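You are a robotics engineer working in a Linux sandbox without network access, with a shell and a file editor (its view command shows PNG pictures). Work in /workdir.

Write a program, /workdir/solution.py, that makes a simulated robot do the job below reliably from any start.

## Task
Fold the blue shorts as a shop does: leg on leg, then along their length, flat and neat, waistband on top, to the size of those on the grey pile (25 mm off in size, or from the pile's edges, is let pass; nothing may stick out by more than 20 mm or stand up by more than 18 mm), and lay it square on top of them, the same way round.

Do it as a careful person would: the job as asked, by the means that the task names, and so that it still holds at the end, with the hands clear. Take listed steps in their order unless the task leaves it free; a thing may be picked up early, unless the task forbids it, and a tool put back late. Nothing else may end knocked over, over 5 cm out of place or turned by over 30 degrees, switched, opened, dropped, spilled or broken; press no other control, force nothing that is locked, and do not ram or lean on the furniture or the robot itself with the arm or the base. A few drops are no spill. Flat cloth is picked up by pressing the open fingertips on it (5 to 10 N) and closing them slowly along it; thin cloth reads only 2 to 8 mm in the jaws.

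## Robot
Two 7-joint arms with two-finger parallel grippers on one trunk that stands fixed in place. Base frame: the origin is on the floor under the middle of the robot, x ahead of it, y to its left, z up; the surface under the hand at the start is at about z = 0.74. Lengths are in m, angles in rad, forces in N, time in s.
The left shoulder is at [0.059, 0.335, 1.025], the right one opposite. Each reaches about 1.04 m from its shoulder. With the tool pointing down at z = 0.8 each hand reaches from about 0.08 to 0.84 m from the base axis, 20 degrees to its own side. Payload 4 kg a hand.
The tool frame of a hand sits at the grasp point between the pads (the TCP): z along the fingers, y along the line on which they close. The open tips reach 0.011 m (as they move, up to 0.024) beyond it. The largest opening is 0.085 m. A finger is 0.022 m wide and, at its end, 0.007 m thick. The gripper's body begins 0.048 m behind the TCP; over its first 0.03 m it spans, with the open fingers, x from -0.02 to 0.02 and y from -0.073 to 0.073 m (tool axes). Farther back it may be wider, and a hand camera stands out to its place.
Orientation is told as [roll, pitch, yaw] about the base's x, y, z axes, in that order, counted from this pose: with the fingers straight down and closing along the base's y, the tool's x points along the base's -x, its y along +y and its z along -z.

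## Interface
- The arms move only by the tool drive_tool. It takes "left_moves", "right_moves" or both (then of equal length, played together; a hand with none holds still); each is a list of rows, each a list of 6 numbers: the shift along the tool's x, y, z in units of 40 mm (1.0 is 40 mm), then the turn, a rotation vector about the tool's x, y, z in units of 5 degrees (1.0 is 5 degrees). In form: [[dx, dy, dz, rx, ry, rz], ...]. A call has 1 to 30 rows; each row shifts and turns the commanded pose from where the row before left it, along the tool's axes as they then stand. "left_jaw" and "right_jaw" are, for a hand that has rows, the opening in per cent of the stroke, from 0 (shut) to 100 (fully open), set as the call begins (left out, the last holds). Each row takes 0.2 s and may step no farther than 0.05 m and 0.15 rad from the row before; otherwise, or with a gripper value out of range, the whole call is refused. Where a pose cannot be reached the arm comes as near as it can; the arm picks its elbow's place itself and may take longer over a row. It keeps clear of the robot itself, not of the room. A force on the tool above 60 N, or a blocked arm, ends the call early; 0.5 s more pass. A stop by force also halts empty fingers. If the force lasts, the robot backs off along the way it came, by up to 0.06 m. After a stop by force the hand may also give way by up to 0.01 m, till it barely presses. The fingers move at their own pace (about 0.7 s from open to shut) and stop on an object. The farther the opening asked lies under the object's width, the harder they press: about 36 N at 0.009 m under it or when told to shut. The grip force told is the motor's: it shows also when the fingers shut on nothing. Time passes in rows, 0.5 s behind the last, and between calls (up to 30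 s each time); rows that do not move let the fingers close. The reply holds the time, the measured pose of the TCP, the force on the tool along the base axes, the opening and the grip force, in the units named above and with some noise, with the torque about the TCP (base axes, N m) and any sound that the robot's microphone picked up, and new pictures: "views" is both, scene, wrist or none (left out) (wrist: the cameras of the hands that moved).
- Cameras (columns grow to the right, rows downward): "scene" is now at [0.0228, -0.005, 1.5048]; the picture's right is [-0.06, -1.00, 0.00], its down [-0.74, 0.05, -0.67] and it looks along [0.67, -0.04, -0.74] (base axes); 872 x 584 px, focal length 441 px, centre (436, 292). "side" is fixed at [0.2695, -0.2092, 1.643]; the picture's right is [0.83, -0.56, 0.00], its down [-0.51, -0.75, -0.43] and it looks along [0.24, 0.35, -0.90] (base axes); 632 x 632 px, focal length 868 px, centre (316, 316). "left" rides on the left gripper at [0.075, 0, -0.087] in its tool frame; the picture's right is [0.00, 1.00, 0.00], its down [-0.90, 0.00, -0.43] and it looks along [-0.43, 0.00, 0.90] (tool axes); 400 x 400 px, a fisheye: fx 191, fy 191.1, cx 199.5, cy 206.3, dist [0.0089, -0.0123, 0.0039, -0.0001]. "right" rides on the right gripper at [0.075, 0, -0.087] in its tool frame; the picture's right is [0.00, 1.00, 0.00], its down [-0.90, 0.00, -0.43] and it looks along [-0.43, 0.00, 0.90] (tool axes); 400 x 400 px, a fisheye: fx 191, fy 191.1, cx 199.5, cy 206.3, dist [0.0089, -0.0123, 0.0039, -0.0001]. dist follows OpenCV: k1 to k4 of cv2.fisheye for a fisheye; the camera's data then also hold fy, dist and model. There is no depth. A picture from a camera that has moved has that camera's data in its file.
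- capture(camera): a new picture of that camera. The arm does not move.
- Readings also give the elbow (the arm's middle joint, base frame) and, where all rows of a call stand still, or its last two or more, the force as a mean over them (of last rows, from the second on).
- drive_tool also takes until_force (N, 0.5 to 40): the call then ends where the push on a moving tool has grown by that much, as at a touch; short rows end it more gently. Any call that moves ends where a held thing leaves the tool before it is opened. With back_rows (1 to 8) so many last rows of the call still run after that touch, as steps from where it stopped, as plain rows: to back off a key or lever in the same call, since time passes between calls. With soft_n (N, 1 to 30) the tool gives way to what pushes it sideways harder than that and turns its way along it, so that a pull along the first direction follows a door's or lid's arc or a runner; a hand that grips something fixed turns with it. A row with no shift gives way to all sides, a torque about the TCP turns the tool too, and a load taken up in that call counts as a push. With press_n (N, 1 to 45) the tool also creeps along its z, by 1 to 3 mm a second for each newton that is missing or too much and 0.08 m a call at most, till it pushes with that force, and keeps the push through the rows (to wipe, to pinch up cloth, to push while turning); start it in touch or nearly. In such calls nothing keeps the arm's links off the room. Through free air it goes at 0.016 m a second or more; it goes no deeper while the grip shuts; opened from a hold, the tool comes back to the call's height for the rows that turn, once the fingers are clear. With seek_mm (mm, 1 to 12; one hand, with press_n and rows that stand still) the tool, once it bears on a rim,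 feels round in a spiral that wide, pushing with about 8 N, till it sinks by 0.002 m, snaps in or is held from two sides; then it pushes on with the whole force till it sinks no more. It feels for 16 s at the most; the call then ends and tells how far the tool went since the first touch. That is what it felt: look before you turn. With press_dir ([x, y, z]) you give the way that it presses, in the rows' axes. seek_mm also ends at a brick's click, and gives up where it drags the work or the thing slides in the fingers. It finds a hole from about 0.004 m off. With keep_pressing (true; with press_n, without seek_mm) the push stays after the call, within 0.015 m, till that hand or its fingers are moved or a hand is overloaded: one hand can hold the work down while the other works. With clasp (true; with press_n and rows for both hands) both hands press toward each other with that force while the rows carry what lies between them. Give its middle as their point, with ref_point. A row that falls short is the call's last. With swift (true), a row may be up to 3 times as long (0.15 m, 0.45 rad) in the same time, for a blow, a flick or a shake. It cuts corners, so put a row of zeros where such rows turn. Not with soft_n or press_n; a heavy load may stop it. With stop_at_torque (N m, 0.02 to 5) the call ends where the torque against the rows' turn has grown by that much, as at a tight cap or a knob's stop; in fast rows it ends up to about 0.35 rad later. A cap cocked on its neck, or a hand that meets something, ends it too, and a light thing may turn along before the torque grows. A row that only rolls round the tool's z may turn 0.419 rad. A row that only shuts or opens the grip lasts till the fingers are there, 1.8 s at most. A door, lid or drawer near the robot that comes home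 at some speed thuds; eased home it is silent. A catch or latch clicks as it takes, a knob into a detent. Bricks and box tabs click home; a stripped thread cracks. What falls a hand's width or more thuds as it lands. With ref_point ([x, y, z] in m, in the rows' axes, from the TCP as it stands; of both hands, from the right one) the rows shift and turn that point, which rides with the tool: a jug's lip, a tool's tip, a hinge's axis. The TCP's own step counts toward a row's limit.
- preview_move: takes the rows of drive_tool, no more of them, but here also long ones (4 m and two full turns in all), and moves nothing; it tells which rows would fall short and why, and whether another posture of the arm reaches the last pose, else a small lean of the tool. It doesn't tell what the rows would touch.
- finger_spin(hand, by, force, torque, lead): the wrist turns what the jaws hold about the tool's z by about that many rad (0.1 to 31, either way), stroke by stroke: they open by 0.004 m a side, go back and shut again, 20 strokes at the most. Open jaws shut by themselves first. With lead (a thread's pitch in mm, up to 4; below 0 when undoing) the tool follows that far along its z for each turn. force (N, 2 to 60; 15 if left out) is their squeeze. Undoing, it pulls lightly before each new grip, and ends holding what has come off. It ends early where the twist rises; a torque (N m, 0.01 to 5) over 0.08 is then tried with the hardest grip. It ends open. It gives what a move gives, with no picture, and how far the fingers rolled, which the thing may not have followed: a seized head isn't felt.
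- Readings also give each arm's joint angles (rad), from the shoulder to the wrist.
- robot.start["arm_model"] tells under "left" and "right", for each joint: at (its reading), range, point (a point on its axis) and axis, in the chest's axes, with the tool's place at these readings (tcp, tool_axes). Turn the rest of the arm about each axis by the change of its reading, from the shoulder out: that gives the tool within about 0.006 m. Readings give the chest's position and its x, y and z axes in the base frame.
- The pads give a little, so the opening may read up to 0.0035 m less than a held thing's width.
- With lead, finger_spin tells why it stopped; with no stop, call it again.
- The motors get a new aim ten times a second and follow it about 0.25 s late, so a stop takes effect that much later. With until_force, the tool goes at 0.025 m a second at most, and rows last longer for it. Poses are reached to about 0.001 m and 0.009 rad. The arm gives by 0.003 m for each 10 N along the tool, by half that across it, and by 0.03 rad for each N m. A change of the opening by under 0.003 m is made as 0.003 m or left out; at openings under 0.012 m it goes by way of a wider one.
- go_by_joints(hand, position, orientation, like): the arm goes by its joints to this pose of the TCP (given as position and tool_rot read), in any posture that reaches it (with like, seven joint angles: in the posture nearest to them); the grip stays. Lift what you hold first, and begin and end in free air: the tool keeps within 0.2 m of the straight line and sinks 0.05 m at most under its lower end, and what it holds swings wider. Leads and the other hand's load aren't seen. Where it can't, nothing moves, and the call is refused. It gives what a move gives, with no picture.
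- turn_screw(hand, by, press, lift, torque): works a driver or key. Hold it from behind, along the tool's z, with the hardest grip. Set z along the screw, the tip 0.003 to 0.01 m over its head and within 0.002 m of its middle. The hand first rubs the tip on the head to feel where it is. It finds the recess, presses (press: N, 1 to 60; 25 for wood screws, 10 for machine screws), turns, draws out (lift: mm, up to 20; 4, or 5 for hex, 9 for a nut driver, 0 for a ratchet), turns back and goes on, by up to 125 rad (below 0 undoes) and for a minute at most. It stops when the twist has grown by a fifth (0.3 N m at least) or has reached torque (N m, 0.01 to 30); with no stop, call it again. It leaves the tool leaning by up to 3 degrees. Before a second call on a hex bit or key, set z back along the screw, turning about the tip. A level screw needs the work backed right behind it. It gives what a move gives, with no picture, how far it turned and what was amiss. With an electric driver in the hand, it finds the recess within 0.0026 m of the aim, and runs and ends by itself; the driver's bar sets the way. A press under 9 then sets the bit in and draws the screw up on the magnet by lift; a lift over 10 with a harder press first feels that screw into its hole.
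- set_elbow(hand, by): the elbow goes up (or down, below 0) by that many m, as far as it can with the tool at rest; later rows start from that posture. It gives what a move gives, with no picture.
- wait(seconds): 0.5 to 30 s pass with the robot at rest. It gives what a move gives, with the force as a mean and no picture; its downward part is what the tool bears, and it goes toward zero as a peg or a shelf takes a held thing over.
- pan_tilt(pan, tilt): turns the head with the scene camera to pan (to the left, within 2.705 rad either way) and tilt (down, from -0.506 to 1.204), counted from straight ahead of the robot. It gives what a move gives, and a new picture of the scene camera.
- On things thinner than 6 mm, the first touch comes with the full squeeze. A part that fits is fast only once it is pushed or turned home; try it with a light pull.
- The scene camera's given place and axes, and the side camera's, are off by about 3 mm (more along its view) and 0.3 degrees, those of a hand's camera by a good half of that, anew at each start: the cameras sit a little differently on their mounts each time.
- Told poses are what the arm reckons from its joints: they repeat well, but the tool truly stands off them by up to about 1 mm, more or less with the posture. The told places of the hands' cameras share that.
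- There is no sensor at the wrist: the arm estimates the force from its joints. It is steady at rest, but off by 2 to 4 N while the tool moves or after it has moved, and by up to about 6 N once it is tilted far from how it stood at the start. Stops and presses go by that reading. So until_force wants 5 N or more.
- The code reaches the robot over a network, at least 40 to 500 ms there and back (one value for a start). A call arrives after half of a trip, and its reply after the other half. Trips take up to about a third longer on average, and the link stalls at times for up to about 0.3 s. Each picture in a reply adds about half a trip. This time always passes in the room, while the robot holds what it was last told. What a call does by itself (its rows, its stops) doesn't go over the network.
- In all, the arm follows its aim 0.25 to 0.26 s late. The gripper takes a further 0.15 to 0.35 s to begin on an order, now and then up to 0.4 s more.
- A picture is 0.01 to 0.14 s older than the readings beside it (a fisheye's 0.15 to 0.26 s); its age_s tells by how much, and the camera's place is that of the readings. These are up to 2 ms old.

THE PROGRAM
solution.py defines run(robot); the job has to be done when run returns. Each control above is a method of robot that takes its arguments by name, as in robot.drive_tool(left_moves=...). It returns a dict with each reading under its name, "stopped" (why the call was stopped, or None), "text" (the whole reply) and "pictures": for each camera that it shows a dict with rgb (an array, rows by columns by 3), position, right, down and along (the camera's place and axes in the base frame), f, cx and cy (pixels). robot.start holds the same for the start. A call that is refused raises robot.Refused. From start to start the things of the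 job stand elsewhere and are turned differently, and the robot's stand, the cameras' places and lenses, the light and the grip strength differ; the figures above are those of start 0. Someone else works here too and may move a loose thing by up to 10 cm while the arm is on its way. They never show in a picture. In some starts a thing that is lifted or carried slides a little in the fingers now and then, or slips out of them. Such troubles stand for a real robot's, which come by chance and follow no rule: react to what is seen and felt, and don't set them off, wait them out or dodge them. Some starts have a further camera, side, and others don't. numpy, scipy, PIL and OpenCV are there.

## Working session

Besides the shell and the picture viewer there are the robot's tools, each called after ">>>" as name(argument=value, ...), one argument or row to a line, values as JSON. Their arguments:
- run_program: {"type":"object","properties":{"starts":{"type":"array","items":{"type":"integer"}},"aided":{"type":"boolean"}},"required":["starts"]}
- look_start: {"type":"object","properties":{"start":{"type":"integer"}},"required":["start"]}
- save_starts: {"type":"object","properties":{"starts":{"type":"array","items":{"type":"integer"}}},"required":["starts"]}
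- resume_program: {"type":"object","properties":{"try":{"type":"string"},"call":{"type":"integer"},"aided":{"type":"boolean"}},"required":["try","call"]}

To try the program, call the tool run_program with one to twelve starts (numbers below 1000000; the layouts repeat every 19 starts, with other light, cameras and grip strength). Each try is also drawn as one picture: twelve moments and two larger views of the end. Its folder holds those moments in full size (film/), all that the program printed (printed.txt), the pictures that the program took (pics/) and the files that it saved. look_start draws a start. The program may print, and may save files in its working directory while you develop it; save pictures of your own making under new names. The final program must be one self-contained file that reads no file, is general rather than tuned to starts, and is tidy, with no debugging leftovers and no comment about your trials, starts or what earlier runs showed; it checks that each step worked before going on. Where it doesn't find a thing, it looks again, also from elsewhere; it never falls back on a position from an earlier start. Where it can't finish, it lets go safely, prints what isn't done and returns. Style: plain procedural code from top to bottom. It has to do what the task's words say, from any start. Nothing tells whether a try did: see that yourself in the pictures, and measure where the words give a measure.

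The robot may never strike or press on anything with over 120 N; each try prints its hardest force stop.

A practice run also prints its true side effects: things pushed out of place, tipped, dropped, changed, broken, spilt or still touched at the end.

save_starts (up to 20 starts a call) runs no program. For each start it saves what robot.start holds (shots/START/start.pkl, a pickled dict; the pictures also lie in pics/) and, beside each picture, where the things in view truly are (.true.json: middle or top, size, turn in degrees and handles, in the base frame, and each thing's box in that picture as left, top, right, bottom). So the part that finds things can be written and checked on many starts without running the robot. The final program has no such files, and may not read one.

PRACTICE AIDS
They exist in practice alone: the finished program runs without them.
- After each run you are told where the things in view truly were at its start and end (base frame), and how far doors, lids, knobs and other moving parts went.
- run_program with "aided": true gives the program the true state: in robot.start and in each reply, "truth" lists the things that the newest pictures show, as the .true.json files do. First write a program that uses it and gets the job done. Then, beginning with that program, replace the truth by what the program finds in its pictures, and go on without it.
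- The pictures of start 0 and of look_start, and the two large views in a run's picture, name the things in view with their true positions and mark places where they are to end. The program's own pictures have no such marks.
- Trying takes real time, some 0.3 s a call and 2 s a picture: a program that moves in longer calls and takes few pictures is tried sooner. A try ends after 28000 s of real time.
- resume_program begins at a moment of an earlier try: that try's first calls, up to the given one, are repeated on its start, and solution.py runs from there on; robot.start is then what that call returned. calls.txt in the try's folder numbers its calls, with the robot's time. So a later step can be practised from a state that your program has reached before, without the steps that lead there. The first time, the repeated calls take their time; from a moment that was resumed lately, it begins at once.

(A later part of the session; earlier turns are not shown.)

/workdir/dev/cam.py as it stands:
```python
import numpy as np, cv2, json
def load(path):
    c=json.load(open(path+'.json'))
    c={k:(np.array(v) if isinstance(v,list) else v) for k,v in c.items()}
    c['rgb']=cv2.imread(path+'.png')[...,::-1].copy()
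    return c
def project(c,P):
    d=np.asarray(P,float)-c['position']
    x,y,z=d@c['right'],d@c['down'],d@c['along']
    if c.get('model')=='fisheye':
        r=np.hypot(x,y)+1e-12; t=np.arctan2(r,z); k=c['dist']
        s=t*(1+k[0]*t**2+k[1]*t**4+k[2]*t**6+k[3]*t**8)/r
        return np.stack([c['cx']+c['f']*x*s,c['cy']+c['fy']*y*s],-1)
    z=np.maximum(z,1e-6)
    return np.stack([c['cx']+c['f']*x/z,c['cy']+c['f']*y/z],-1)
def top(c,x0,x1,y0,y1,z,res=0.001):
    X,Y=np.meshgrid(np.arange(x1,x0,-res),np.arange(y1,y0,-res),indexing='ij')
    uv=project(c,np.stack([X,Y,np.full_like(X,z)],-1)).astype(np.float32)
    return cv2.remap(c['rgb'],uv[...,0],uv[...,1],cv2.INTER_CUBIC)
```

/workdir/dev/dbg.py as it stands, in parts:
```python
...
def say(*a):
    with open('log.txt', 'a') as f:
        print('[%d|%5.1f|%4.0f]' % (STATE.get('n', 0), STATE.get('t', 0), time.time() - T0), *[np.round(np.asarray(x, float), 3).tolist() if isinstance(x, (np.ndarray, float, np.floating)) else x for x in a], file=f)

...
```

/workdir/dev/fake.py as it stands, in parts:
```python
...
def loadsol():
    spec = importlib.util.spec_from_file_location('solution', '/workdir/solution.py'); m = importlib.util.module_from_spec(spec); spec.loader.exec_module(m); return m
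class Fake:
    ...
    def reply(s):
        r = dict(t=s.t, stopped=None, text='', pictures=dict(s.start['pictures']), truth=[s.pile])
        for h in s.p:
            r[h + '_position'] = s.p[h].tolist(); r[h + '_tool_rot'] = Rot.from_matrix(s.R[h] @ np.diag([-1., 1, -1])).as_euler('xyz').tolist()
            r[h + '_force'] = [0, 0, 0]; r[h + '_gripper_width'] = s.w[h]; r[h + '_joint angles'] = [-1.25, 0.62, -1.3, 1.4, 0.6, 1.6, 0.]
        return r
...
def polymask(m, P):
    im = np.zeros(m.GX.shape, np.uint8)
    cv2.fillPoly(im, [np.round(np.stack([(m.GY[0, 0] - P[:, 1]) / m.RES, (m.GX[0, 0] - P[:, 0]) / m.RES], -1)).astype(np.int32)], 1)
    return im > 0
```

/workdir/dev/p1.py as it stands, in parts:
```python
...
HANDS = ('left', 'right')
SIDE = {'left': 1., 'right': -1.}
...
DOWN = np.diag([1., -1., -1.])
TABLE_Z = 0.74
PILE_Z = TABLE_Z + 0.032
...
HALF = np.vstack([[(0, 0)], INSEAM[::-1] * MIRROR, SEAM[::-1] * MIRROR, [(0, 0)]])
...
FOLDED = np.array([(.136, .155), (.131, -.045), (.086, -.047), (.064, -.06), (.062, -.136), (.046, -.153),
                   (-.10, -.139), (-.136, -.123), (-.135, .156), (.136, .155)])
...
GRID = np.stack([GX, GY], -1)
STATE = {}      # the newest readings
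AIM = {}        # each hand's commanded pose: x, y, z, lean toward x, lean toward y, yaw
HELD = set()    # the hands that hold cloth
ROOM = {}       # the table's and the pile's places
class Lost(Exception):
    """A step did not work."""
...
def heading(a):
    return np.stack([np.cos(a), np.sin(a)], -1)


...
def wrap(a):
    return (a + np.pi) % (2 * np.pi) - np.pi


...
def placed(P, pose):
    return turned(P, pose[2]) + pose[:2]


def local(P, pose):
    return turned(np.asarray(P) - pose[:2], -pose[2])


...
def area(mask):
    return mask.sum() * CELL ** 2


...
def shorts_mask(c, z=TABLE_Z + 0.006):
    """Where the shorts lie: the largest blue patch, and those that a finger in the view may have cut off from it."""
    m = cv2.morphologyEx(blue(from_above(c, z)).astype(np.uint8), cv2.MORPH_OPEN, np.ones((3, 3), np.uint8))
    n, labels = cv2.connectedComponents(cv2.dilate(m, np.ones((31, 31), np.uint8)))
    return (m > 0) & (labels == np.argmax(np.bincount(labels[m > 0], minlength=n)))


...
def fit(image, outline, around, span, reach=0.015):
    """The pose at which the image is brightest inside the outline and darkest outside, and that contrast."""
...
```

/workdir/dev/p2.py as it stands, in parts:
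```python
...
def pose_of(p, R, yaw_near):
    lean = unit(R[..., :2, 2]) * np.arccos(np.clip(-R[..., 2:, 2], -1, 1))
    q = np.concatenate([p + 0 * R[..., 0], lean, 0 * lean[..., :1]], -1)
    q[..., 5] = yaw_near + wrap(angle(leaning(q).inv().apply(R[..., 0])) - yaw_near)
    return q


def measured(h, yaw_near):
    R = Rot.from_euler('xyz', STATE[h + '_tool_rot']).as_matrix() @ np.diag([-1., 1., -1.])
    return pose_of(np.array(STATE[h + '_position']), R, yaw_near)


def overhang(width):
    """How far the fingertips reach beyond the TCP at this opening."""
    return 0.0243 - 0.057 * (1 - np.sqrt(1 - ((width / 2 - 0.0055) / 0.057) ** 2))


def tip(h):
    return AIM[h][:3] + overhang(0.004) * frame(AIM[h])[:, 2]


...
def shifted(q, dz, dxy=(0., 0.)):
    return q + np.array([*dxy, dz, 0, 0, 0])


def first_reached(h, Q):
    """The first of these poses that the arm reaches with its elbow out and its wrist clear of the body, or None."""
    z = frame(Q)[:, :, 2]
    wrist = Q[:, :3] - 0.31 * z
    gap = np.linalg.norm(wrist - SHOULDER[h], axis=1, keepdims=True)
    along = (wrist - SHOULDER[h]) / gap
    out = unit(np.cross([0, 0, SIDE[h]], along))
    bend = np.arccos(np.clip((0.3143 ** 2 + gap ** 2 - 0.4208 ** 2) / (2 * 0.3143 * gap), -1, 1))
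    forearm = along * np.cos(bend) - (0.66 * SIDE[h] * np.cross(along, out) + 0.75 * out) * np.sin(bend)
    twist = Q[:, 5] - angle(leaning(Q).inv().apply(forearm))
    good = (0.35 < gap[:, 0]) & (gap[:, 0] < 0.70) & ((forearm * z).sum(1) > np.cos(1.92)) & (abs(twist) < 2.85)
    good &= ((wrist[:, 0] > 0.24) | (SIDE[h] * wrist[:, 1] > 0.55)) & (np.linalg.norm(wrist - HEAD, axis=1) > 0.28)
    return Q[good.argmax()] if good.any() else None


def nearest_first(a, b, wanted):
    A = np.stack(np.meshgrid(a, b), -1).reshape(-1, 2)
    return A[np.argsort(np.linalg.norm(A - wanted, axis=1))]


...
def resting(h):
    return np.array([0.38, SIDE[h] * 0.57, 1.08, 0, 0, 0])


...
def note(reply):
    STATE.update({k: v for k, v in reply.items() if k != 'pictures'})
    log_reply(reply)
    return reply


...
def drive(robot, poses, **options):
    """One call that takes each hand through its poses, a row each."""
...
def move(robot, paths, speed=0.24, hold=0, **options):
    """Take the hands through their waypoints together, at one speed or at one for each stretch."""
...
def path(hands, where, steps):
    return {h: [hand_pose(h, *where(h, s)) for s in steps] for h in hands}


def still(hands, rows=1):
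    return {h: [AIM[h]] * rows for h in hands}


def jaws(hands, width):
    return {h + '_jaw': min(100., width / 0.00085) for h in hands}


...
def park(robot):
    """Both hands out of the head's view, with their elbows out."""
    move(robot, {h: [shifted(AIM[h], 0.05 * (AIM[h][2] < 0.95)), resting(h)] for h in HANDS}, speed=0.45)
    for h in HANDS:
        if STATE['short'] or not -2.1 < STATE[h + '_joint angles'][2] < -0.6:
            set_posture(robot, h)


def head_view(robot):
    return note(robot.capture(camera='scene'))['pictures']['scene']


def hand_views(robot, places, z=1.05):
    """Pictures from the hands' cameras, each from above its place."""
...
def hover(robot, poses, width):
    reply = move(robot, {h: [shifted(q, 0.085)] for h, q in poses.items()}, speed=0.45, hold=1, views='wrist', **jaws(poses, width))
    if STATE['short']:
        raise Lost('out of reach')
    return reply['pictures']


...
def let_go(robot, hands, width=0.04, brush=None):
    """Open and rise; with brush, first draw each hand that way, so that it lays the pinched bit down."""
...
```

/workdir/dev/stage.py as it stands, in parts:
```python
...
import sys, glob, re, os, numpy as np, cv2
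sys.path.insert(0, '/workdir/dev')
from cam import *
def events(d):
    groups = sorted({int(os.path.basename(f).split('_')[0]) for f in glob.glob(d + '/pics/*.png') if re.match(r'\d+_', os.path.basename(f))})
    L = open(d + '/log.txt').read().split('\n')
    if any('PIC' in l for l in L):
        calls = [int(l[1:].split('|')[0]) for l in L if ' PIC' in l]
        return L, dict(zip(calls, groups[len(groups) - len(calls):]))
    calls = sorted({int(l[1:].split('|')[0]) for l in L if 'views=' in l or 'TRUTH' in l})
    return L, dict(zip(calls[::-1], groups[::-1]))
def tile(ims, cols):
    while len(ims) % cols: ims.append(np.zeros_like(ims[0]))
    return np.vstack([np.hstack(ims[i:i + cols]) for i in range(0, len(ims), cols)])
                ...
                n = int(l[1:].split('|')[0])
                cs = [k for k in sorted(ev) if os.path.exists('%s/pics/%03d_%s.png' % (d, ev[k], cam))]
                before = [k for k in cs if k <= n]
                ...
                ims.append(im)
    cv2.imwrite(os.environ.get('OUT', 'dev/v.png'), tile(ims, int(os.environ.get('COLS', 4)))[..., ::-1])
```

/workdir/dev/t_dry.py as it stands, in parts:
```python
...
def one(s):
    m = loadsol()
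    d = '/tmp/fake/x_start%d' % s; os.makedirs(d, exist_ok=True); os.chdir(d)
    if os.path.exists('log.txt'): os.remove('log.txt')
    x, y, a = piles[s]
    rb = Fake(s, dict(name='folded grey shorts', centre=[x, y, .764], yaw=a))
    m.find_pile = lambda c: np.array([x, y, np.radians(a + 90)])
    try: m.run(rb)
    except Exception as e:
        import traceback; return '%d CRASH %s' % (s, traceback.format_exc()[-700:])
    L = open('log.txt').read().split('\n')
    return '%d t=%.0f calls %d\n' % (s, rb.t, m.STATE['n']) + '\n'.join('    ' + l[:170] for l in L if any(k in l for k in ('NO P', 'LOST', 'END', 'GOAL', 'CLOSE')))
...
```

```bash
cd /workdir; cat runs/014_start0/log.txt | cut -c1-240; ls runs/014_start0/pics | grep png | tr '\n' ' '
cat > dev/seq.py <<'E'
"""seq.py RUNDIR [cams] [first] [last]: all pictures of a try in order"""
import sys, glob, os, re, cv2, numpy as np
sys.path.insert(0, '/workdir/dev')
from stage import tile, events
d = 'runs/' + sys.argv[1]
cams = sys.argv[2].split(',') if len(sys.argv) > 2 else ['left', 'right', 'scene', 'side']
lo, hi = (int(sys.argv[3]), int(sys.argv[4])) if len(sys.argv) > 4 else (1, 9999)
L, ev = events(d); px = int(os.environ.get('PX', 400)); ims = []
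for n in sorted(ev):
    for c in cams:
        f = '%s/pics/%03d_%s.png' % (d, ev[n], c)
        if lo <= n <= hi and os.path.exists(f):
            im = cv2.imread(f)
            if c in ('left', 'right') and os.environ.get('ZOOM'):
                k = int(os.environ['ZOOM']); im = im[240 - k:240 + k, 200 - k:200 + k]
            if c == 'scene':
                g = im.astype(float); m = (g[..., 0] - g[..., 2]) / (g[..., 0] + g[..., 2] + 12) > 0.13
                i, j = [int(np.median(v)) for v in np.nonzero(m)] if m.any() else (292, 436)
                k = int(os.environ.get('SC', 170)); i, j = np.clip(i, k, 584 - k), np.clip(j, k, 872 - k); im = im[i - k:i + k, j - k:j + k]
            im = cv2.resize(im, (px, px), interpolation=cv2.INTER_CUBIC)
            im = np.clip(im * (150. / max(90, np.percentile(im, 80))) ** 0.7, 0, 255).astype(np.uint8) if np.percentile(im, 80) < 150 else im
            cv2.putText(im, '#%d %s' % (n, c), (4, 18), 0, 0.6, (0, 0, 255), 2); ims.append(im)
cv2.imwrite(os.environ.get('OUT', 'dev/v.png'), tile(ims, int(os.environ.get('COLS', 4))))
E
ZOOM=130 python3 dev/seq.py 014_start0
```

```text
[0|158.8| 672] PIC
[0|158.8| 672]    TRUTH 0.777 0.47 [[0.789, -0.185, 0.755], [0.809, -0.224, 0.742], [0.365, -0.056, 0.76], [0.38, -0.064, 0.758]] [0.391, 0.081, 0.746] [[0.369, 0.09, 0.758], [0.352, -0.071, 0.754], [0.807, -0.236, 0.746], [0.82, 0.037, 0.7
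[0|158.8| 672] HALF [0.368, 0.093, -0.014] 0.921
[1|161.6| 677] PIC
[1|161.6| 677]    TRUTH 0.777 0.47 [[0.789, -0.185, 0.755], [0.809, -0.224, 0.742], [0.365, -0.056, 0.76], [0.38, -0.064, 0.758]] [0.391, 0.081, 0.746] [[0.369, 0.09, 0.758], [0.352, -0.071, 0.754], [0.807, -0.236, 0.746], [0.82, 0.037, 0.7
[1|161.6| 677]   drive 8 views=wrist right_j=82 swift=True  ('r', [0.391, -0.058, 0.829, 0.08, -0.001, 1.557], [0.6, -1.6, -0.5], 0.0704, [0.2, -0.8, 0.1])
[1|161.6| 677] edge right 0.0 -0.017
[2|163.0| 680]   drive 3   ('r', [0.382, -0.057, 0.761, 0.08, -0.001, 1.557], [2.2, 0.2, 0.5], 0.0704, [0.3, -0.7, -0.1])
[3|164.1| 689] PIC
[3|164.1| 689]    TRUTH 0.777 0.47 [[0.789, -0.185, 0.755], [0.809, -0.224, 0.742], [0.366, -0.056, 0.76], [0.38, -0.063, 0.757]] [0.391, 0.081, 0.746] [[0.369, 0.089, 0.758], [0.352, -0.071, 0.754], [0.807, -0.236, 0.746], [0.82, 0.037, 0.
[3|164.1| 689]   drive 2 press_n=6 views=wrist  ('r', [0.38, -0.057, 0.758, 0.071, -0.003, 1.559], [-0.3, -2.0, 7.1], 0.0708, [0.3, -0.7, -0.1])
[3|164.1| 689] dz -0.001
[4|165.2| 699] PIC
[4|165.2| 699]    TRUTH 0.777 0.47 [[0.789, -0.185, 0.755], [0.809, -0.224, 0.742], [0.371, -0.057, 0.765], [0.382, -0.062, 0.761]] [0.391, 0.081, 0.746] [[0.369, 0.089, 0.759], [0.361, -0.07, 0.753], [0.807, -0.236, 0.746], [0.82, 0.037, 0
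[4|165.2| 699]   drive 2 press_n=6 views=wrist right_j=59  ('r', [0.386, -0.058, 0.764, 0.105, -0.002, 1.556], [-4.4, -1.5, 4.8], 0.0508, [0.3, -0.7, -0.1])
[4|165.2| 699] dz -0.001
[5|166.8| 710] PIC
[5|166.8| 710]    TRUTH 0.78 0.46 [[0.789, -0.185, 0.755], [0.809, -0.224, 0.742], [0.381, -0.056, 0.768], [0.392, -0.059, 0.771]] [0.391, 0.079, 0.747] [[0.369, 0.087, 0.759], [0.38, -0.07, 0.753], [0.807, -0.236, 0.746], [0.82, 0.037, 0.7
[5|166.8| 710]   drive 2 press_n=6 views=wrist right_j=38  ('r', [0.394, -0.058, 0.767, 0.18, -0.002, 1.561], [-1.4, -1.5, 4.4], 0.0323, [0.4, -0.6, -0.2])
[5|166.8| 710] dz -0.0
[6|168.4| 722] PIC
[6|168.4| 722]    TRUTH 0.782 0.46 [[0.789, -0.185, 0.755], [0.809, -0.224, 0.742], [0.391, -0.057, 0.776], [0.394, -0.062, 0.775]] [0.391, 0.077, 0.747] [[0.369, 0.085, 0.76], [0.394, -0.086, 0.767], [0.807, -0.236, 0.746], [0.82, 0.037, 0
[6|168.4| 722]   drive 2 press_n=6 views=wrist right_j=20  ('r', [0.398, -0.057, 0.766, 0.249, -0.005, 1.552], [-1.0, -0.2, 4.5], 0.0172, [0.4, -0.5, -0.4])
[6|168.4| 722] dz -0.001
[7|170.0| 738] PIC
[7|170.0| 738]    TRUTH 0.783 0.46 [[0.789, -0.185, 0.755], [0.809, -0.224, 0.742], [0.394, -0.058, 0.781], [0.398, -0.064, 0.776]] [0.391, 0.075, 0.747] [[0.369, 0.082, 0.76], [0.394, -0.088, 0.758], [0.807, -0.236, 0.746], [0.82, 0.037, 0
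[7|170.0| 738]   drive 2 press_n=6 views=wrist right_j=0  ('r', [0.4, -0.056, 0.768, 0.307, -0.0, 1.563], [0.0, 0.9, 8.0], 0.0076, [0.5, -0.4, -0.5])
[7|170.0| 738] dz 0.002
[8|172.4| 762] PIC
[8|172.4| 762]    TRUTH 0.838 0.42 [[0.789, -0.185, 0.755], [0.809, -0.224, 0.742], [0.435, -0.088, 0.816], [0.434, -0.087, 0.806]] [0.418, 0.002, 0.746] [[0.461, 0.054, 0.754], [0.423, -0.109, 0.761], [0.807, -0.236, 0.747], [0.82, 0.038, 
[8|172.4| 762]   drive 8 views=both  ('r', [0.435, -0.075, 0.812, -0.211, 0.863, 1.42], [-1.1, -0.6, -1.1], 0.0069, [-0.7, -1.3, 0.7])
[9|175.1| 784] PIC
[9|175.1| 784]    TRUTH 0.838 0.42 [[0.789, -0.185, 0.755], [0.809, -0.224, 0.742], [0.435, -0.087, 0.815], [0.434, -0.086, 0.806]] [0.418, 0.002, 0.745] [[0.461, 0.054, 0.754], [0.423, -0.109, 0.76], [0.807, -0.236, 0.747], [0.82, 0.038, 0
[9|175.1| 784]   drive 8 views=wrist left_ja=82 swift=True  ('l', [0.393, 0.07, 0.829, 0.08, -0.001, -1.585], [-0.6, 0.0, -0.7], 0.0704, [-0.0, -1.1, -0.1])
083_scene.png 084_right.png 086_right.png 087_right.png 088_right.png 089_right.png 091_right.png 092_right.png 092_scene.png 093_left.png 
```

View /workdir/dev/v.png

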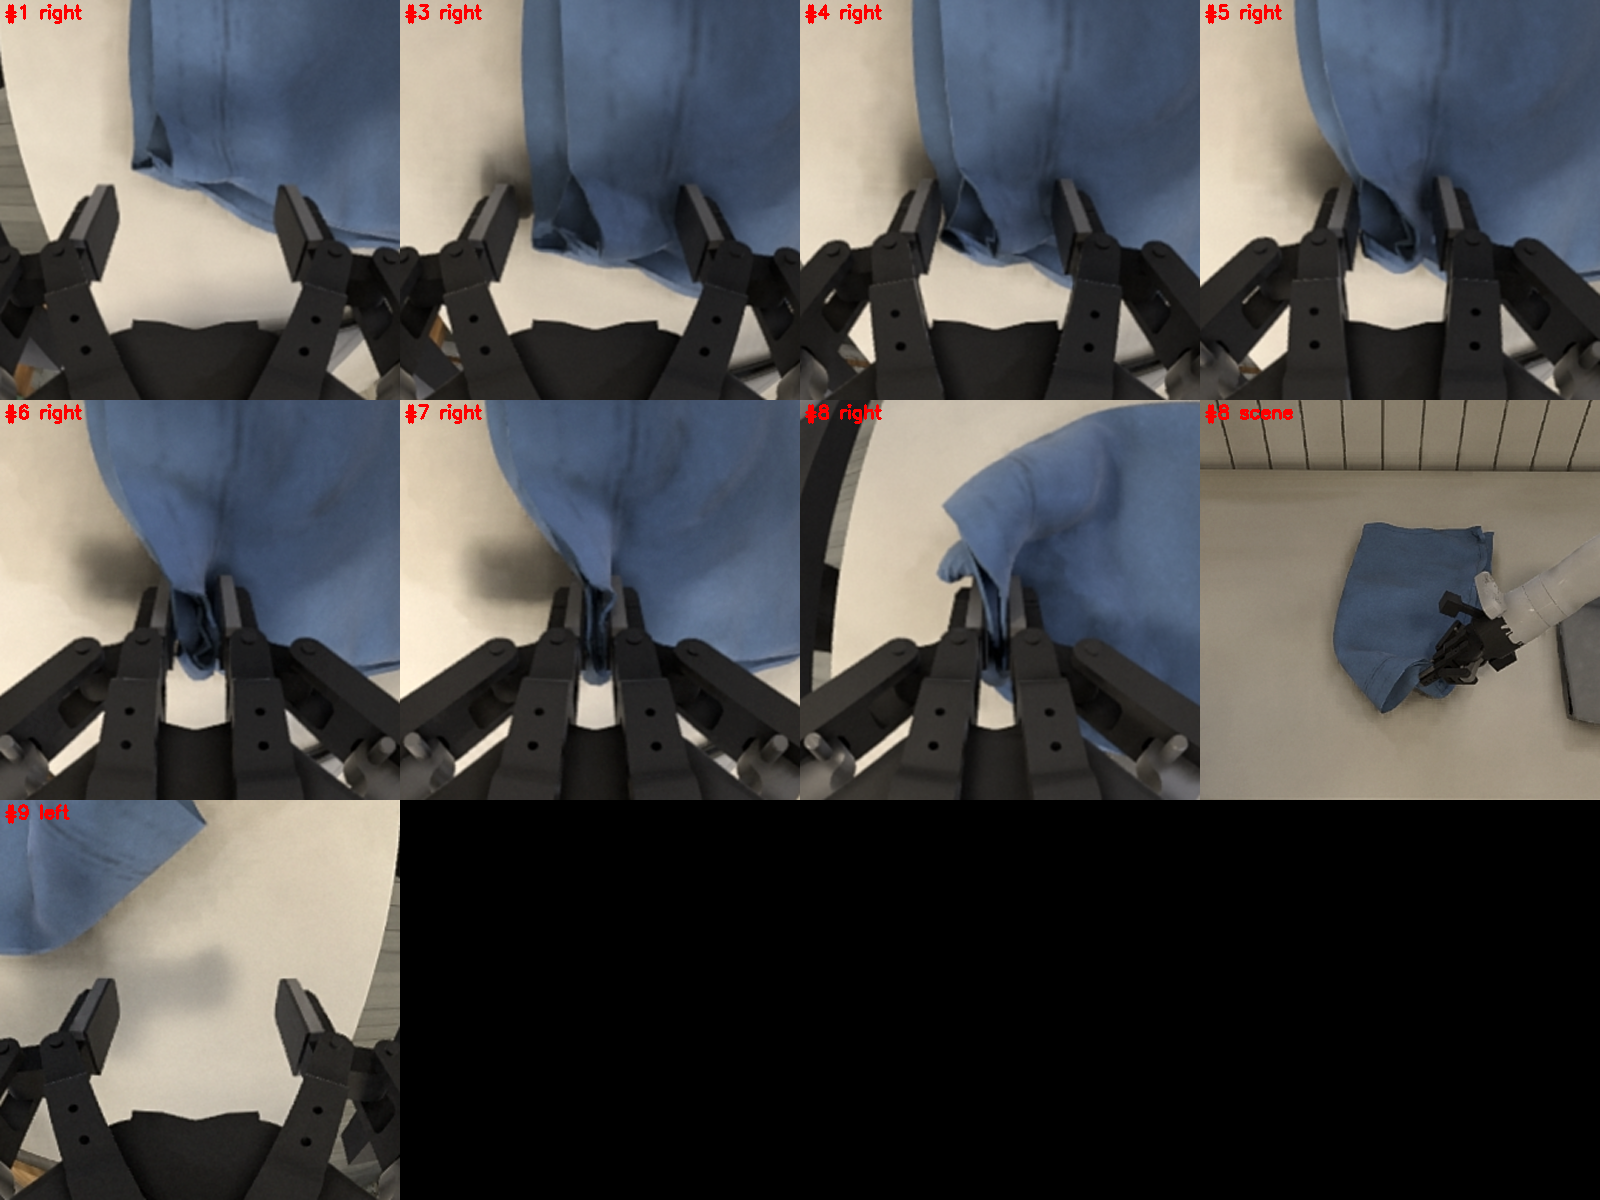

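```bash
cd /workdir; cat > dev/x1.py <<'E'

def edge_pose(h, p, inward, roll, tilt, width=0.008):
    """A pose across an edge, with the outer fingertip down at p, or None. It leans by roll toward `inward` and by tilt
    toward the other hand, as nearly as the reach allows."""
    A = nearest_first(roll + np.arange(-30, 31) * 0.05, 4 * tilt + np.arange(-12, 13) * 0.2, (roll, 4 * tilt)) / [1, 4]
    A = A[A[:, 0] < 1.6]
    R = (Rot.from_euler('z', inward) * Rot.from_euler('YX', -A * [1, SIDE[h]]) * Rot.from_euler('z', -SIDE[h] * np.pi / 2)).as_matrix() @ DOWN
    across = -SIDE[h] * R[:, :, 1]
    tcp = p + across * width / 2 - overhang(width) * R[:, :, 2]
    tcp[:, 2] += np.maximum(0.007 * across[:, 2], -(width + 0.007) * across[:, 2]) + 0.011 * abs(R[:, 2, 0])
    return first_reached(h, pose_of(tcp, R, inward - SIDE[h] * np.pi / 2))


def start_here(robot, near, left):
    note(robot.start)
    for h in HANDS:
        AIM[h] = measured(h, 0.)
    ROOM.update(turn=0., near=near, left=left, pile=STATE['P'])


def edge_at(mask, pose, x, y):
    P = local(GRID[mask], pose)
    P = P[(abs(P[:, 1] - y) < 0.014) & (abs(P[:, 0] - x) < 0.08)]
    if len(P) < 50:
        raise Lost('the shorts have been moved')
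    return np.percentile(P[:, 0], 0.5)


def grip_edge(robot, pose, x, lanes, tilt, thick, width):
    """Grip all layers at the edge x: the inner fingers pin them, and the outer ones sweep the edge up along the table."""
    def poses(edge, w):
        roll = min(thick / (w + 0.007), 0.45)
        return {h: edge_pose(h, [*placed([edge[h] - 0.007 + 0.85 * (width - w), y], pose), TABLE_Z], pose[2], roll, tilt[h], w) for h, y in lanes.items()}

    pictures = hover(robot, poses({h: x for h in lanes}, width), width)
    edge = {h: edge_at(shorts_mask(pictures[h], TABLE_Z + thick), pose, x, y) for h, y in lanes.items()}
    say('edge', x, edge)
    move(robot, {h: [shifted(q, 0.015), shifted(q, 0.002)] for h, q in poses(edge, width).items()}, speed=[0.2, 0.08])
    drive(robot, still(lanes, 2), press_n=6, views='wrist')
    for w in np.linspace(width, 0, 5)[1:]:
        drive(robot, {h: [(AIM[h] + q) / 2, q] for h, q in poses(edge, max(w, 1.5 * thick)).items()}, press_n=6, views='wrist', **jaws(lanes, w))
    HELD.update(lanes)
    return {h: local(tip(h)[:2], pose)[0] - edge[h] for h in lanes}


def fold_length(robot, pose):
    lanes, tilt = {'left': -0.026, 'right': -0.152}, {'left': 0.45, 'right': 0.45}
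    depth = grip_edge(robot, pose, 0., lanes, tilt, 0.005, 0.065)
    start = {h: local(tip(h)[:2], pose)[0] for h in HANDS}
    say('depth', depth, start)
    spine = 0.272 - (pose[0] + 0.272 - 0.54)

    def arc(h, a, roll):
        radius = 0.272 - start[h]
        return edge_pose(h, [*placed([spine - radius * np.cos(a), lanes[h]], pose), TABLE_Z + 0.022 + 0.8 * radius * np.sin(a)], pose[2], roll, tilt[h])

    first = np.arccos((spine - 0.04) / 0.23)
    move(robot, {h: [arc(h, first, -0.2)] for h in HANDS}, speed=0.15, views='both')
    move(robot, {h: [arc(h, a, -0.4) for a in np.linspace(first, np.pi, 10)[1:]] for h in HANDS}, speed=[0.2] * 8 + [0.1], views='both')
    let_go(robot, HANDS, 0.035, brush={h: pose[2] for h in HANDS})
    return np.array([*placed([spine + 0.137, -0.155], pose), pose[2]])


def inspect(robot, around, z):
    c = hand_views(robot, {'right': around[:2] - [0.02, 0.0]}, 1.03)['right']
    mask = shorts_mask(c, z)
    pose, contrast = fit(mask, FOLDED, around[2], 25)
    P = local(GRID[mask], pose)
    say('FOLDED', pose, contrast.mean(), area(mask), P.min(0), P.max(0), local(pose[:2], ROOM['pile']), pose[2] - ROOM['pile'][2])
    return mask, pose


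def lay_on_pile(robot, mask, pose):
    P = local(GRID[mask], pose)
    spine = P[P[:, 0] < -0.1, 1]
    lanes, tilt = {'left': spine.max() - 0.042, 'right': spine.min() + 0.032}, {'left': 0.6, 'right': 0.15}
    depth = grip_edge(robot, pose, -0.137, lanes, tilt, 0.012, 0.06)
    say('depth', depth)
    start, goal = {h: tip(h) for h in HANDS}, ROOM['pile']
    high, low = PILE_Z + 0.275, PILE_Z + 0.012

    def rising(h, s):
        p = placed([-0.137 + depth[h] + 0.17 * s ** 1.5, lanes[h]], pose)
        return edge_pose(h, [*p, TABLE_Z + (high - TABLE_Z) * s], pose[2], 0.45 * (1 - s), tilt[h])

    def laying(h, s):
        x = 0.19 + (depth[h] - 0.137 - 0.19) * s
        return edge_pose(h, [*placed([x, lanes[h]], goal), low + (high - low) * (1 - s) ** 1.35], goal[2], 0.9 * s, tilt[h])

    def carrying(h, s):
        a, b = placed([0.033 + depth[h], lanes[h]], pose), placed([0.19, lanes[h]], goal)
        return edge_pose(h, [*(a + (b - a) * s), high], pose[2] + wrap(goal[2] - pose[2]) * s, 0., tilt[h])

    move(robot, {h: [rising(h, s) for s in np.linspace(0.15, 1, 6)] for h in HANDS}, speed=[0.1] + [0.2] * 5, views='both')
    move(robot, {h: [carrying(h, s) for s in np.linspace(0.1, 1, 10)] for h in HANDS}, speed=[0.15] + [0.24] * 8 + [0.12], hold=2, views='both')
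    move(robot, {h: [laying(h, s) for s in np.linspace(0.1, 1, 10)] for h in HANDS}, speed=[0.18] * 9 + [0.1], views='both')
    HELD.clear()
    drive(robot, still(HANDS), views='wrist', **jaws(HANDS, 0.03))
    back = -heading(goal[2])
    move(robot, {h: [shifted(AIM[h], 0, 0.055 * back), shifted(AIM[h], 0.08, 0.07 * back)] for h in HANDS}, speed=[0.1, 0.24], views='wrist')


def run(robot):
    start_here(robot, 0.26, 0.56)
    pose, contrast = fit(shorts_mask(robot.start['pictures']['scene']), HALF, 0, 20)
    say('HALF', pose, contrast.mean())
    pose = fold_length(robot, pose)
    move(robot, {'left': [resting('left')]}, speed=0.45)
    mask, pose = inspect(robot, pose, TABLE_Z + 0.012)
    lay_on_pile(robot, mask, pose)
    move(robot, {'left': [resting('left')]}, speed=0.45)
    inspect(robot, ROOM['pile'], PILE_Z + 0.012)
    park(robot)
    head_view(robot)
E
sed -i 's/good = (0.35 < gap/good = (0.29 < gap/' dev/p2.py
cat dev/dbg.py dev/p1.py dev/p2.py dev/x1.py > solution.py
cat > dev/t_x.py <<'E'
import sys, os; sys.path.insert(0,'/workdir/dev')
from fake import *
from cam import load
os.makedirs('/tmp/fake/x_start0', exist_ok=True); os.chdir('/tmp/fake/x_start0')
if os.path.exists('log.txt'): os.remove('log.txt')
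m=loadsol(); m.RES=m.CELL
rb=Fake(0,dict(name='folded grey shorts', centre=[.49,-.463,.764], yaw=-97))
for h in rb.p:
    rb.p[h]=m.resting(h)[:3]; rb.R[h]=m.DOWN
rb.start=rb.reply()
M={'m':polymask(m,m.placed(m.HALF,np.array([.36,.09,0])))}
m.shorts_mask=lambda c,z=0: M['m']
f=m.fold_length
def g(r,p,*a):
    p=f(r,p,*a); M['m']=polymask(m,m.placed(m.FOLDED,p)); return p
m.fold_length=g
try: m.run(rb)
finally: print('\n'.join(l[:230] for l in open('log.txt').read().split('\n') if 'PIC' not in l))
E
python3 dev/t_x.py
```

```text
[0|  0.0|   0] HALF [0.36, 0.09, -0.001] 0.995
   CLOSE 0.120 {'l': [0.38, 0.07, 0.85], 'r': [0.38, -0.07, 0.85]}
[1|  2.6|   0]   drive 9 views=wrist left_ja=76 right_j=76 swift=True  ('l', [0.384, 0.072, 0.848, 0.064, -0.45, -1.588], [0, 0, 0], 0.065, [-1.2, -1.3, 0.0]) ('r', [0.384, -0.069, 0.848, 0.065, 0.45, 1.586], [0, 0, 0], 0.065, [-1
[1|  2.6|   0] edge 0.0 {'left': np.float64(0.00028061682354361186), 'right': np.float64(0.0004088120255927515)}
   CLOSE 0.120 {'l': [0.38, 0.07, 0.77], 'r': [0.38, -0.07, 0.77]}
[2|  4.0|   0]   drive 3   ('l', [0.384, 0.072, 0.765, 0.064, -0.45, -1.588], [0, 0, 0], 0.065, [-1.2, -1.3, 0.0]) ('r', [0.384, -0.069, 0.765, 0.065, 0.45, 1.586], [0, 0, 0], 0.065, [-1.2, -1.3, 0.0])
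   CLOSE 0.120 {'l': [0.38, 0.07, 0.77], 'r': [0.38, -0.07, 0.77]}
[3|  5.2|   0]   drive 2 press_n=6 views=wrist  ('l', [0.384, 0.072, 0.765, 0.064, -0.45, -1.588], [0, 0, 0], 0.065, [-1.2, -1.3, 0.0]) ('r', [0.384, -0.069, 0.765, 0.065, 0.45, 1.586], [0, 0, 0], 0.065, [-1.2, -1.3, 0.0])
   CLOSE 0.120 {'l': [0.39, 0.07, 0.77], 'r': [0.39, -0.07, 0.77]}
[4|  6.4|   0]   drive 2 press_n=6 views=wrist left_ja=57 right_j=57  ('l', [0.389, 0.073, 0.766, 0.083, -0.451, -1.592], [0, 0, 0], np.float64(0.04875), [-1.2, -1.3, 0.0]) ('r', [0.389, -0.071, 0.766, 0.084, 0.45, 1.59], [0, 0, 0
   CLOSE 0.123 {'l': [0.39, 0.07, 0.77], 'r': [0.39, -0.07, 0.77]}
[5|  7.6|   0]   drive 2 press_n=6 views=wrist left_ja=38 right_j=38  ('l', [0.394, 0.074, 0.768, 0.117, -0.451, -1.601], [0, 0, 0], np.float64(0.0325), [-1.2, -1.3, 0.0]) ('r', [0.394, -0.072, 0.768, 0.118, 0.451, 1.599], [0, 0, 
   CLOSE 0.125 {'l': [0.4, 0.07, 0.77], 'r': [0.4, -0.07, 0.77]}
[6|  8.8|   0]   drive 2 press_n=6 views=wrist left_ja=19 right_j=19  ('l', [0.398, 0.075, 0.769, 0.2, -0.453, -1.621], [0, 0, 0], np.float64(0.01625), [-1.2, -1.3, 0.0]) ('r', [0.398, -0.072, 0.769, 0.201, 0.453, 1.619], [0, 0, 0
   CLOSE 0.126 {'l': [0.4, 0.07, 0.77], 'r': [0.4, -0.07, 0.77]}
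[7| 10.0|   0]   drive 2 press_n=6 views=wrist left_ja=0 right_j=0  ('l', [0.4, 0.075, 0.768, 0.227, -0.455, -1.628], [0, 0, 0], 0.004, [-1.2, -1.3, 0.0]) ('r', [0.4, -0.072, 0.768, 0.228, 0.454, 1.626], [0, 0, 0], 0.004, [-1.2, -
[7| 10.0|   0] depth {'left': np.float64(0.04549556105950561), 'right': np.float64(0.04549556105950554)} {'left': np.float64(0.045776177883049225), 'right': np.float64(0.045904373085098295)}
   CLOSE 0.126 {'l': [0.41, 0.07, 0.93], 'r': [0.41, -0.07, 0.93]}
[8| 12.0|   0]   drive 6 views=both  ('l', [0.41, 0.075, 0.934, -0.187, -0.453, -1.526], [0, 0, 0], 0.004, [-1.2, -1.3, 0.0]) ('r', [0.41, -0.072, 0.934, -0.186, 0.453, 1.524], [0, 0, 0], 0.004, [-1.2, -1.3, 0.0])
   CLOSE 0.126 {'l': [0.77, 0.07, 0.79], 'r': [0.77, -0.07, 0.79]}
[9| 15.6|   0]   drive 14 views=both  ('l', [0.768, 0.074, 0.79, 0.093, -0.451, -1.595], [0, 0, 0], 0.004, [-1.2, -1.3, 0.0]) ('r', [0.768, -0.073, 0.79, 0.094, 0.451, 1.593], [0, 0, 0], 0.004, [-1.2, -1.3, 0.0])
   CLOSE 0.126 {'l': [0.77, 0.07, 0.79], 'r': [0.77, -0.07, 0.79]}
[10| 16.6|   0]   drive 1 left_ja=41 right_j=41  ('l', [0.768, 0.074, 0.79, 0.093, -0.451, -1.595], [0, 0, 0], 0.035, [-1.2, -1.3, 0.0]) ('r', [0.768, -0.073, 0.79, 0.094, 0.451, 1.593], [0, 0, 0], 0.035, [-1.2, -1.3, 0.0])
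   CLOSE 0.126 {'l': [0.81, 0.09, 0.88], 'r': [0.81, -0.09, 0.88]}
[11| 18.4|   0]   drive 5   ('l', [0.809, 0.092, 0.875, 0.093, -0.451, -1.595], [0, 0, 0], 0.035, [-1.2, -1.3, 0.0]) ('r', [0.809, -0.09, 0.875, 0.094, 0.451, 1.593], [0, 0, 0], 0.035, [-1.2, -1.3, 0.0])
   CLOSE 0.161 {'l': [0.38, 0.57, 1.08], 'r': [0.81, -0.09, 0.88]}
[12| 20.8|   0]   drive 8 swift=True  ('l', [0.38, 0.57, 1.08, 0.0, 0.0, 0.0], [0, 0, 0], 0.035, [-1.2, -1.3, 0.0])
[13| 23.2|   0]   drive 8 views=wrist swift=True  ('r', [0.602, -0.09, 1.054, 0.0, 0.0, 0.424], [0, 0, 0], 0.035, [-1.2, -1.3, 0.0])
[13| 23.2|   0] FOLDED [0.676, -0.065, -0.005] 0.996 0.075 [-0.136, -0.153] [0.135, 0.157] [0.136, 0.418] 0.118
[14| 26.0|   0]   drive 10 views=wrist left_ja=71 right_j=71 swift=True  ('l', [0.56, 0.061, 0.853, 0.154, -0.604, -1.631], [0, 0, 0], 0.06, [-1.2, -1.3, 0.0]) ('r', [0.558, -0.175, 0.851, 0.178, 0.15, 1.58], [0, 0, 0], 0.06, [-1.
[14| 26.0|   0] edge -0.137 {'left': np.float64(-0.13492451430984115), 'right': np.float64(-0.13591011062054204)}
[15| 27.4|   1]   drive 3   ('l', [0.562, 0.061, 0.77, 0.154, -0.604, -1.631], [0, 0, 0], 0.06, [-1.2, -1.3, 0.0]) ('r', [0.559, -0.175, 0.768, 0.178, 0.15, 1.58], [0, 0, 0], 0.06, [-1.2, -1.3, 0.0])
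[16| 28.6|   1]   drive 2 press_n=6 views=wrist  ('l', [0.562, 0.061, 0.77, 0.154, -0.604, -1.631], [0, 0, 0], 0.06, [-1.2, -1.3, 0.0]) ('r', [0.559, -0.175, 0.768, 0.178, 0.15, 1.58], [0, 0, 0], 0.06, [-1.2, -1.3, 0.0])
[17| 29.8|   1]   drive 2 press_n=6 views=wrist left_ja=53 right_j=53  ('l', [0.566, 0.062, 0.77, 0.199, -0.606, -1.647], [0, 0, 0], np.float64(0.045), [-1.2, -1.3, 0.0]) ('r', [0.563, -0.175, 0.769, 0.23, 0.15, 1.584], [0, 0, 0],
[18| 31.0|   1]   drive 2 press_n=6 views=wrist left_ja=35 right_j=35  ('l', [0.569, 0.063, 0.771, 0.281, -0.611, -1.676], [0, 0, 0], np.float64(0.03), [-1.2, -1.3, 0.0]) ('r', [0.565, -0.175, 0.771, 0.323, 0.151, 1.591], [0, 0, 0
[19| 32.2|   1]   drive 2 press_n=6 views=wrist left_ja=18 right_j=18  ('l', [0.57, 0.064, 0.771, 0.39, -0.62, -1.717], [0, 0, 0], np.float64(0.015), [-1.2, -1.3, 0.0]) ('r', [0.566, -0.176, 0.77, 0.447, 0.153, 1.601], [0, 0, 0], 
[20| 33.4|   1]   drive 2 press_n=6 views=wrist left_ja=0 right_j=0  ('l', [0.57, 0.064, 0.771, 0.39, -0.62, -1.717], [0, 0, 0], 0.004, [-1.2, -1.3, 0.0]) ('r', [0.566, -0.176, 0.77, 0.447, 0.153, 1.601], [0, 0, 0], 0.004, [-1.2, 
[20| 33.4|   1] depth {'left': np.float64(0.03680402392116347), 'right': np.float64(0.03680402392115292)}
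[21| 36.4|   1]   drive 11 views=both  ('l', [0.746, 0.063, 1.075, 0.216, -0.607, -1.653], [0, 0, 0], 0.004, [-1.2, -1.3, 0.0]) ('r', [0.742, -0.176, 1.075, 0.298, 0.151, 1.589], [0, 0, 0], 0.004, [-1.2, -1.3, 0.0])
[22| 40.0|   1]   drive 14 views=both  ('l', [0.681, -0.357, 1.072, 0.689, -0.769, -1.99], [0, 0, 0], 0.004, [-1.2, -1.3, 0.0]) ('r', [0.663, -0.596, 1.075, 0.265, 0.12, 1.468], [0, 0, 0], 0.004, [-1.2, -1.3, 0.0])
[23| 43.6|   1]   drive 14 views=both  ('l', [0.396, -0.322, 0.811, 0.567, -0.728, -1.935], [0, 0, 0], 0.004, [-1.2, -1.3, 0.0]) ('r', [0.366, -0.561, 0.811, 0.662, 0.135, 1.516], [0, 0, 0], 0.004, [-1.2, -1.3, 0.0])
[24| 44.6|   1]   drive 1 views=wrist left_ja=35 right_j=35  ('l', [0.396, -0.322, 0.811, 0.567, -0.728, -1.935], [0, 0, 0], 0.03, [-1.2, -1.3, 0.0]) ('r', [0.366, -0.561, 0.811, 0.662, 0.135, 1.516], [0, 0, 0], 0.03, [-1.2, -1.3,
[25| 46.4|   1]   drive 5 views=wrist  ('l', [0.326, -0.314, 0.891, 0.567, -0.728, -1.935], [0, 0, 0], 0.03, [-1.2, -1.3, 0.0]) ('r', [0.296, -0.553, 0.891, 0.662, 0.135, 1.516], [0, 0, 0], 0.03, [-1.2, -1.3, 0.0])
[26| 49.4|   1]   drive 11 swift=True  ('l', [0.38, 0.57, 1.08, 0.0, 0.0, 0.0], [0, 0, 0], 0.03, [-1.2, -1.3, 0.0])
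[27| 52.4|   1]   drive 11 views=wrist swift=True  ('r', [0.413, -0.445, 1.054, 0.0, 0.0, -0.302], [0, 0, 0], 0.03, [-1.2, -1.3, 0.0])
[27| 52.4|   1] FOLDED [0.676, -0.065, -0.004] 0.996 0.075 [-0.136, -0.153] [0.135, 0.157] [0.136, 0.418] 0.118
[28| 53.6|   1]   drive 2 swift=True  ('l', [0.38, 0.57, 1.08, 0.0, 0.0, 0.0], [0, 0, 0], 0.03, [-1.2, -1.3, 0.0]) ('r', [0.38, -0.57, 1.08, 0.0, 0.0, 0.0], [0, 0, 0], 0.03, [-1.2, -1.3, 0.0])
```

```bash
cd /workdir; sed -i "s/{'left': 0.45, 'right': 0.45}/{'left': 0.55, 'right': 0.55}/" dev/x1.py; cat dev/dbg.py dev/p1.py dev/p2.py dev/x1.py > solution.py; python3 dev/t_x.py | grep CLOSE | head -3
```

```text
   CLOSE 0.147 {'l': [0.38, 0.07, 0.85], 'r': [0.38, -0.07, 0.85]}
   CLOSE 0.147 {'l': [0.38, 0.07, 0.77], 'r': [0.38, -0.07, 0.77]}
   CLOSE 0.147 {'l': [0.38, 0.07, 0.77], 'r': [0.38, -0.07, 0.77]}
```

>>> resume_program(
  try="009_start0",
  call=60,
  aided=true,
)

```text
start 0: the program ran to its end; ended at 237 s after 30 calls; force stops 0; side effects: none; picture: runs/015_start0/film.png
truly, at the start (base frame, m): blue shorts middle [0.492, -0.053, 0.769], its own corners (two of the hem, then the upper outer ends) [[0.429, 0.019, 0.748], [0.402, -0.095, 0.741], [0.562, -0.084, 0.742], [0.478, 0.045, 0.745]], the middle of its top edge [0.581, 0.02, 0.742], 20% lying open; folded grey shorts middle [0.49, -0.463, 0.764], turned -97.0 degrees; folded grey shorts middle [0.483, -0.467, 0.748], turned -100.0 degrees
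truly, at the end (base frame, m): blue shorts middle [0.477, -0.439, 0.783], its own corners (two of the hem, then the upper outer ends) [[0.528, -0.568, 0.79], [0.532, -0.615, 0.786], [0.614, -0.489, 0.789], [0.618, -0.472, 0.786]], the middle of its top edge [0.612, -0.329, 0.785], 30% lying open; folded grey shorts middle [0.49, -0.463, 0.764], turned -97.0 degrees; folded grey shorts middle [0.483, -0.467, 0.748], turned -100.0 degrees
```

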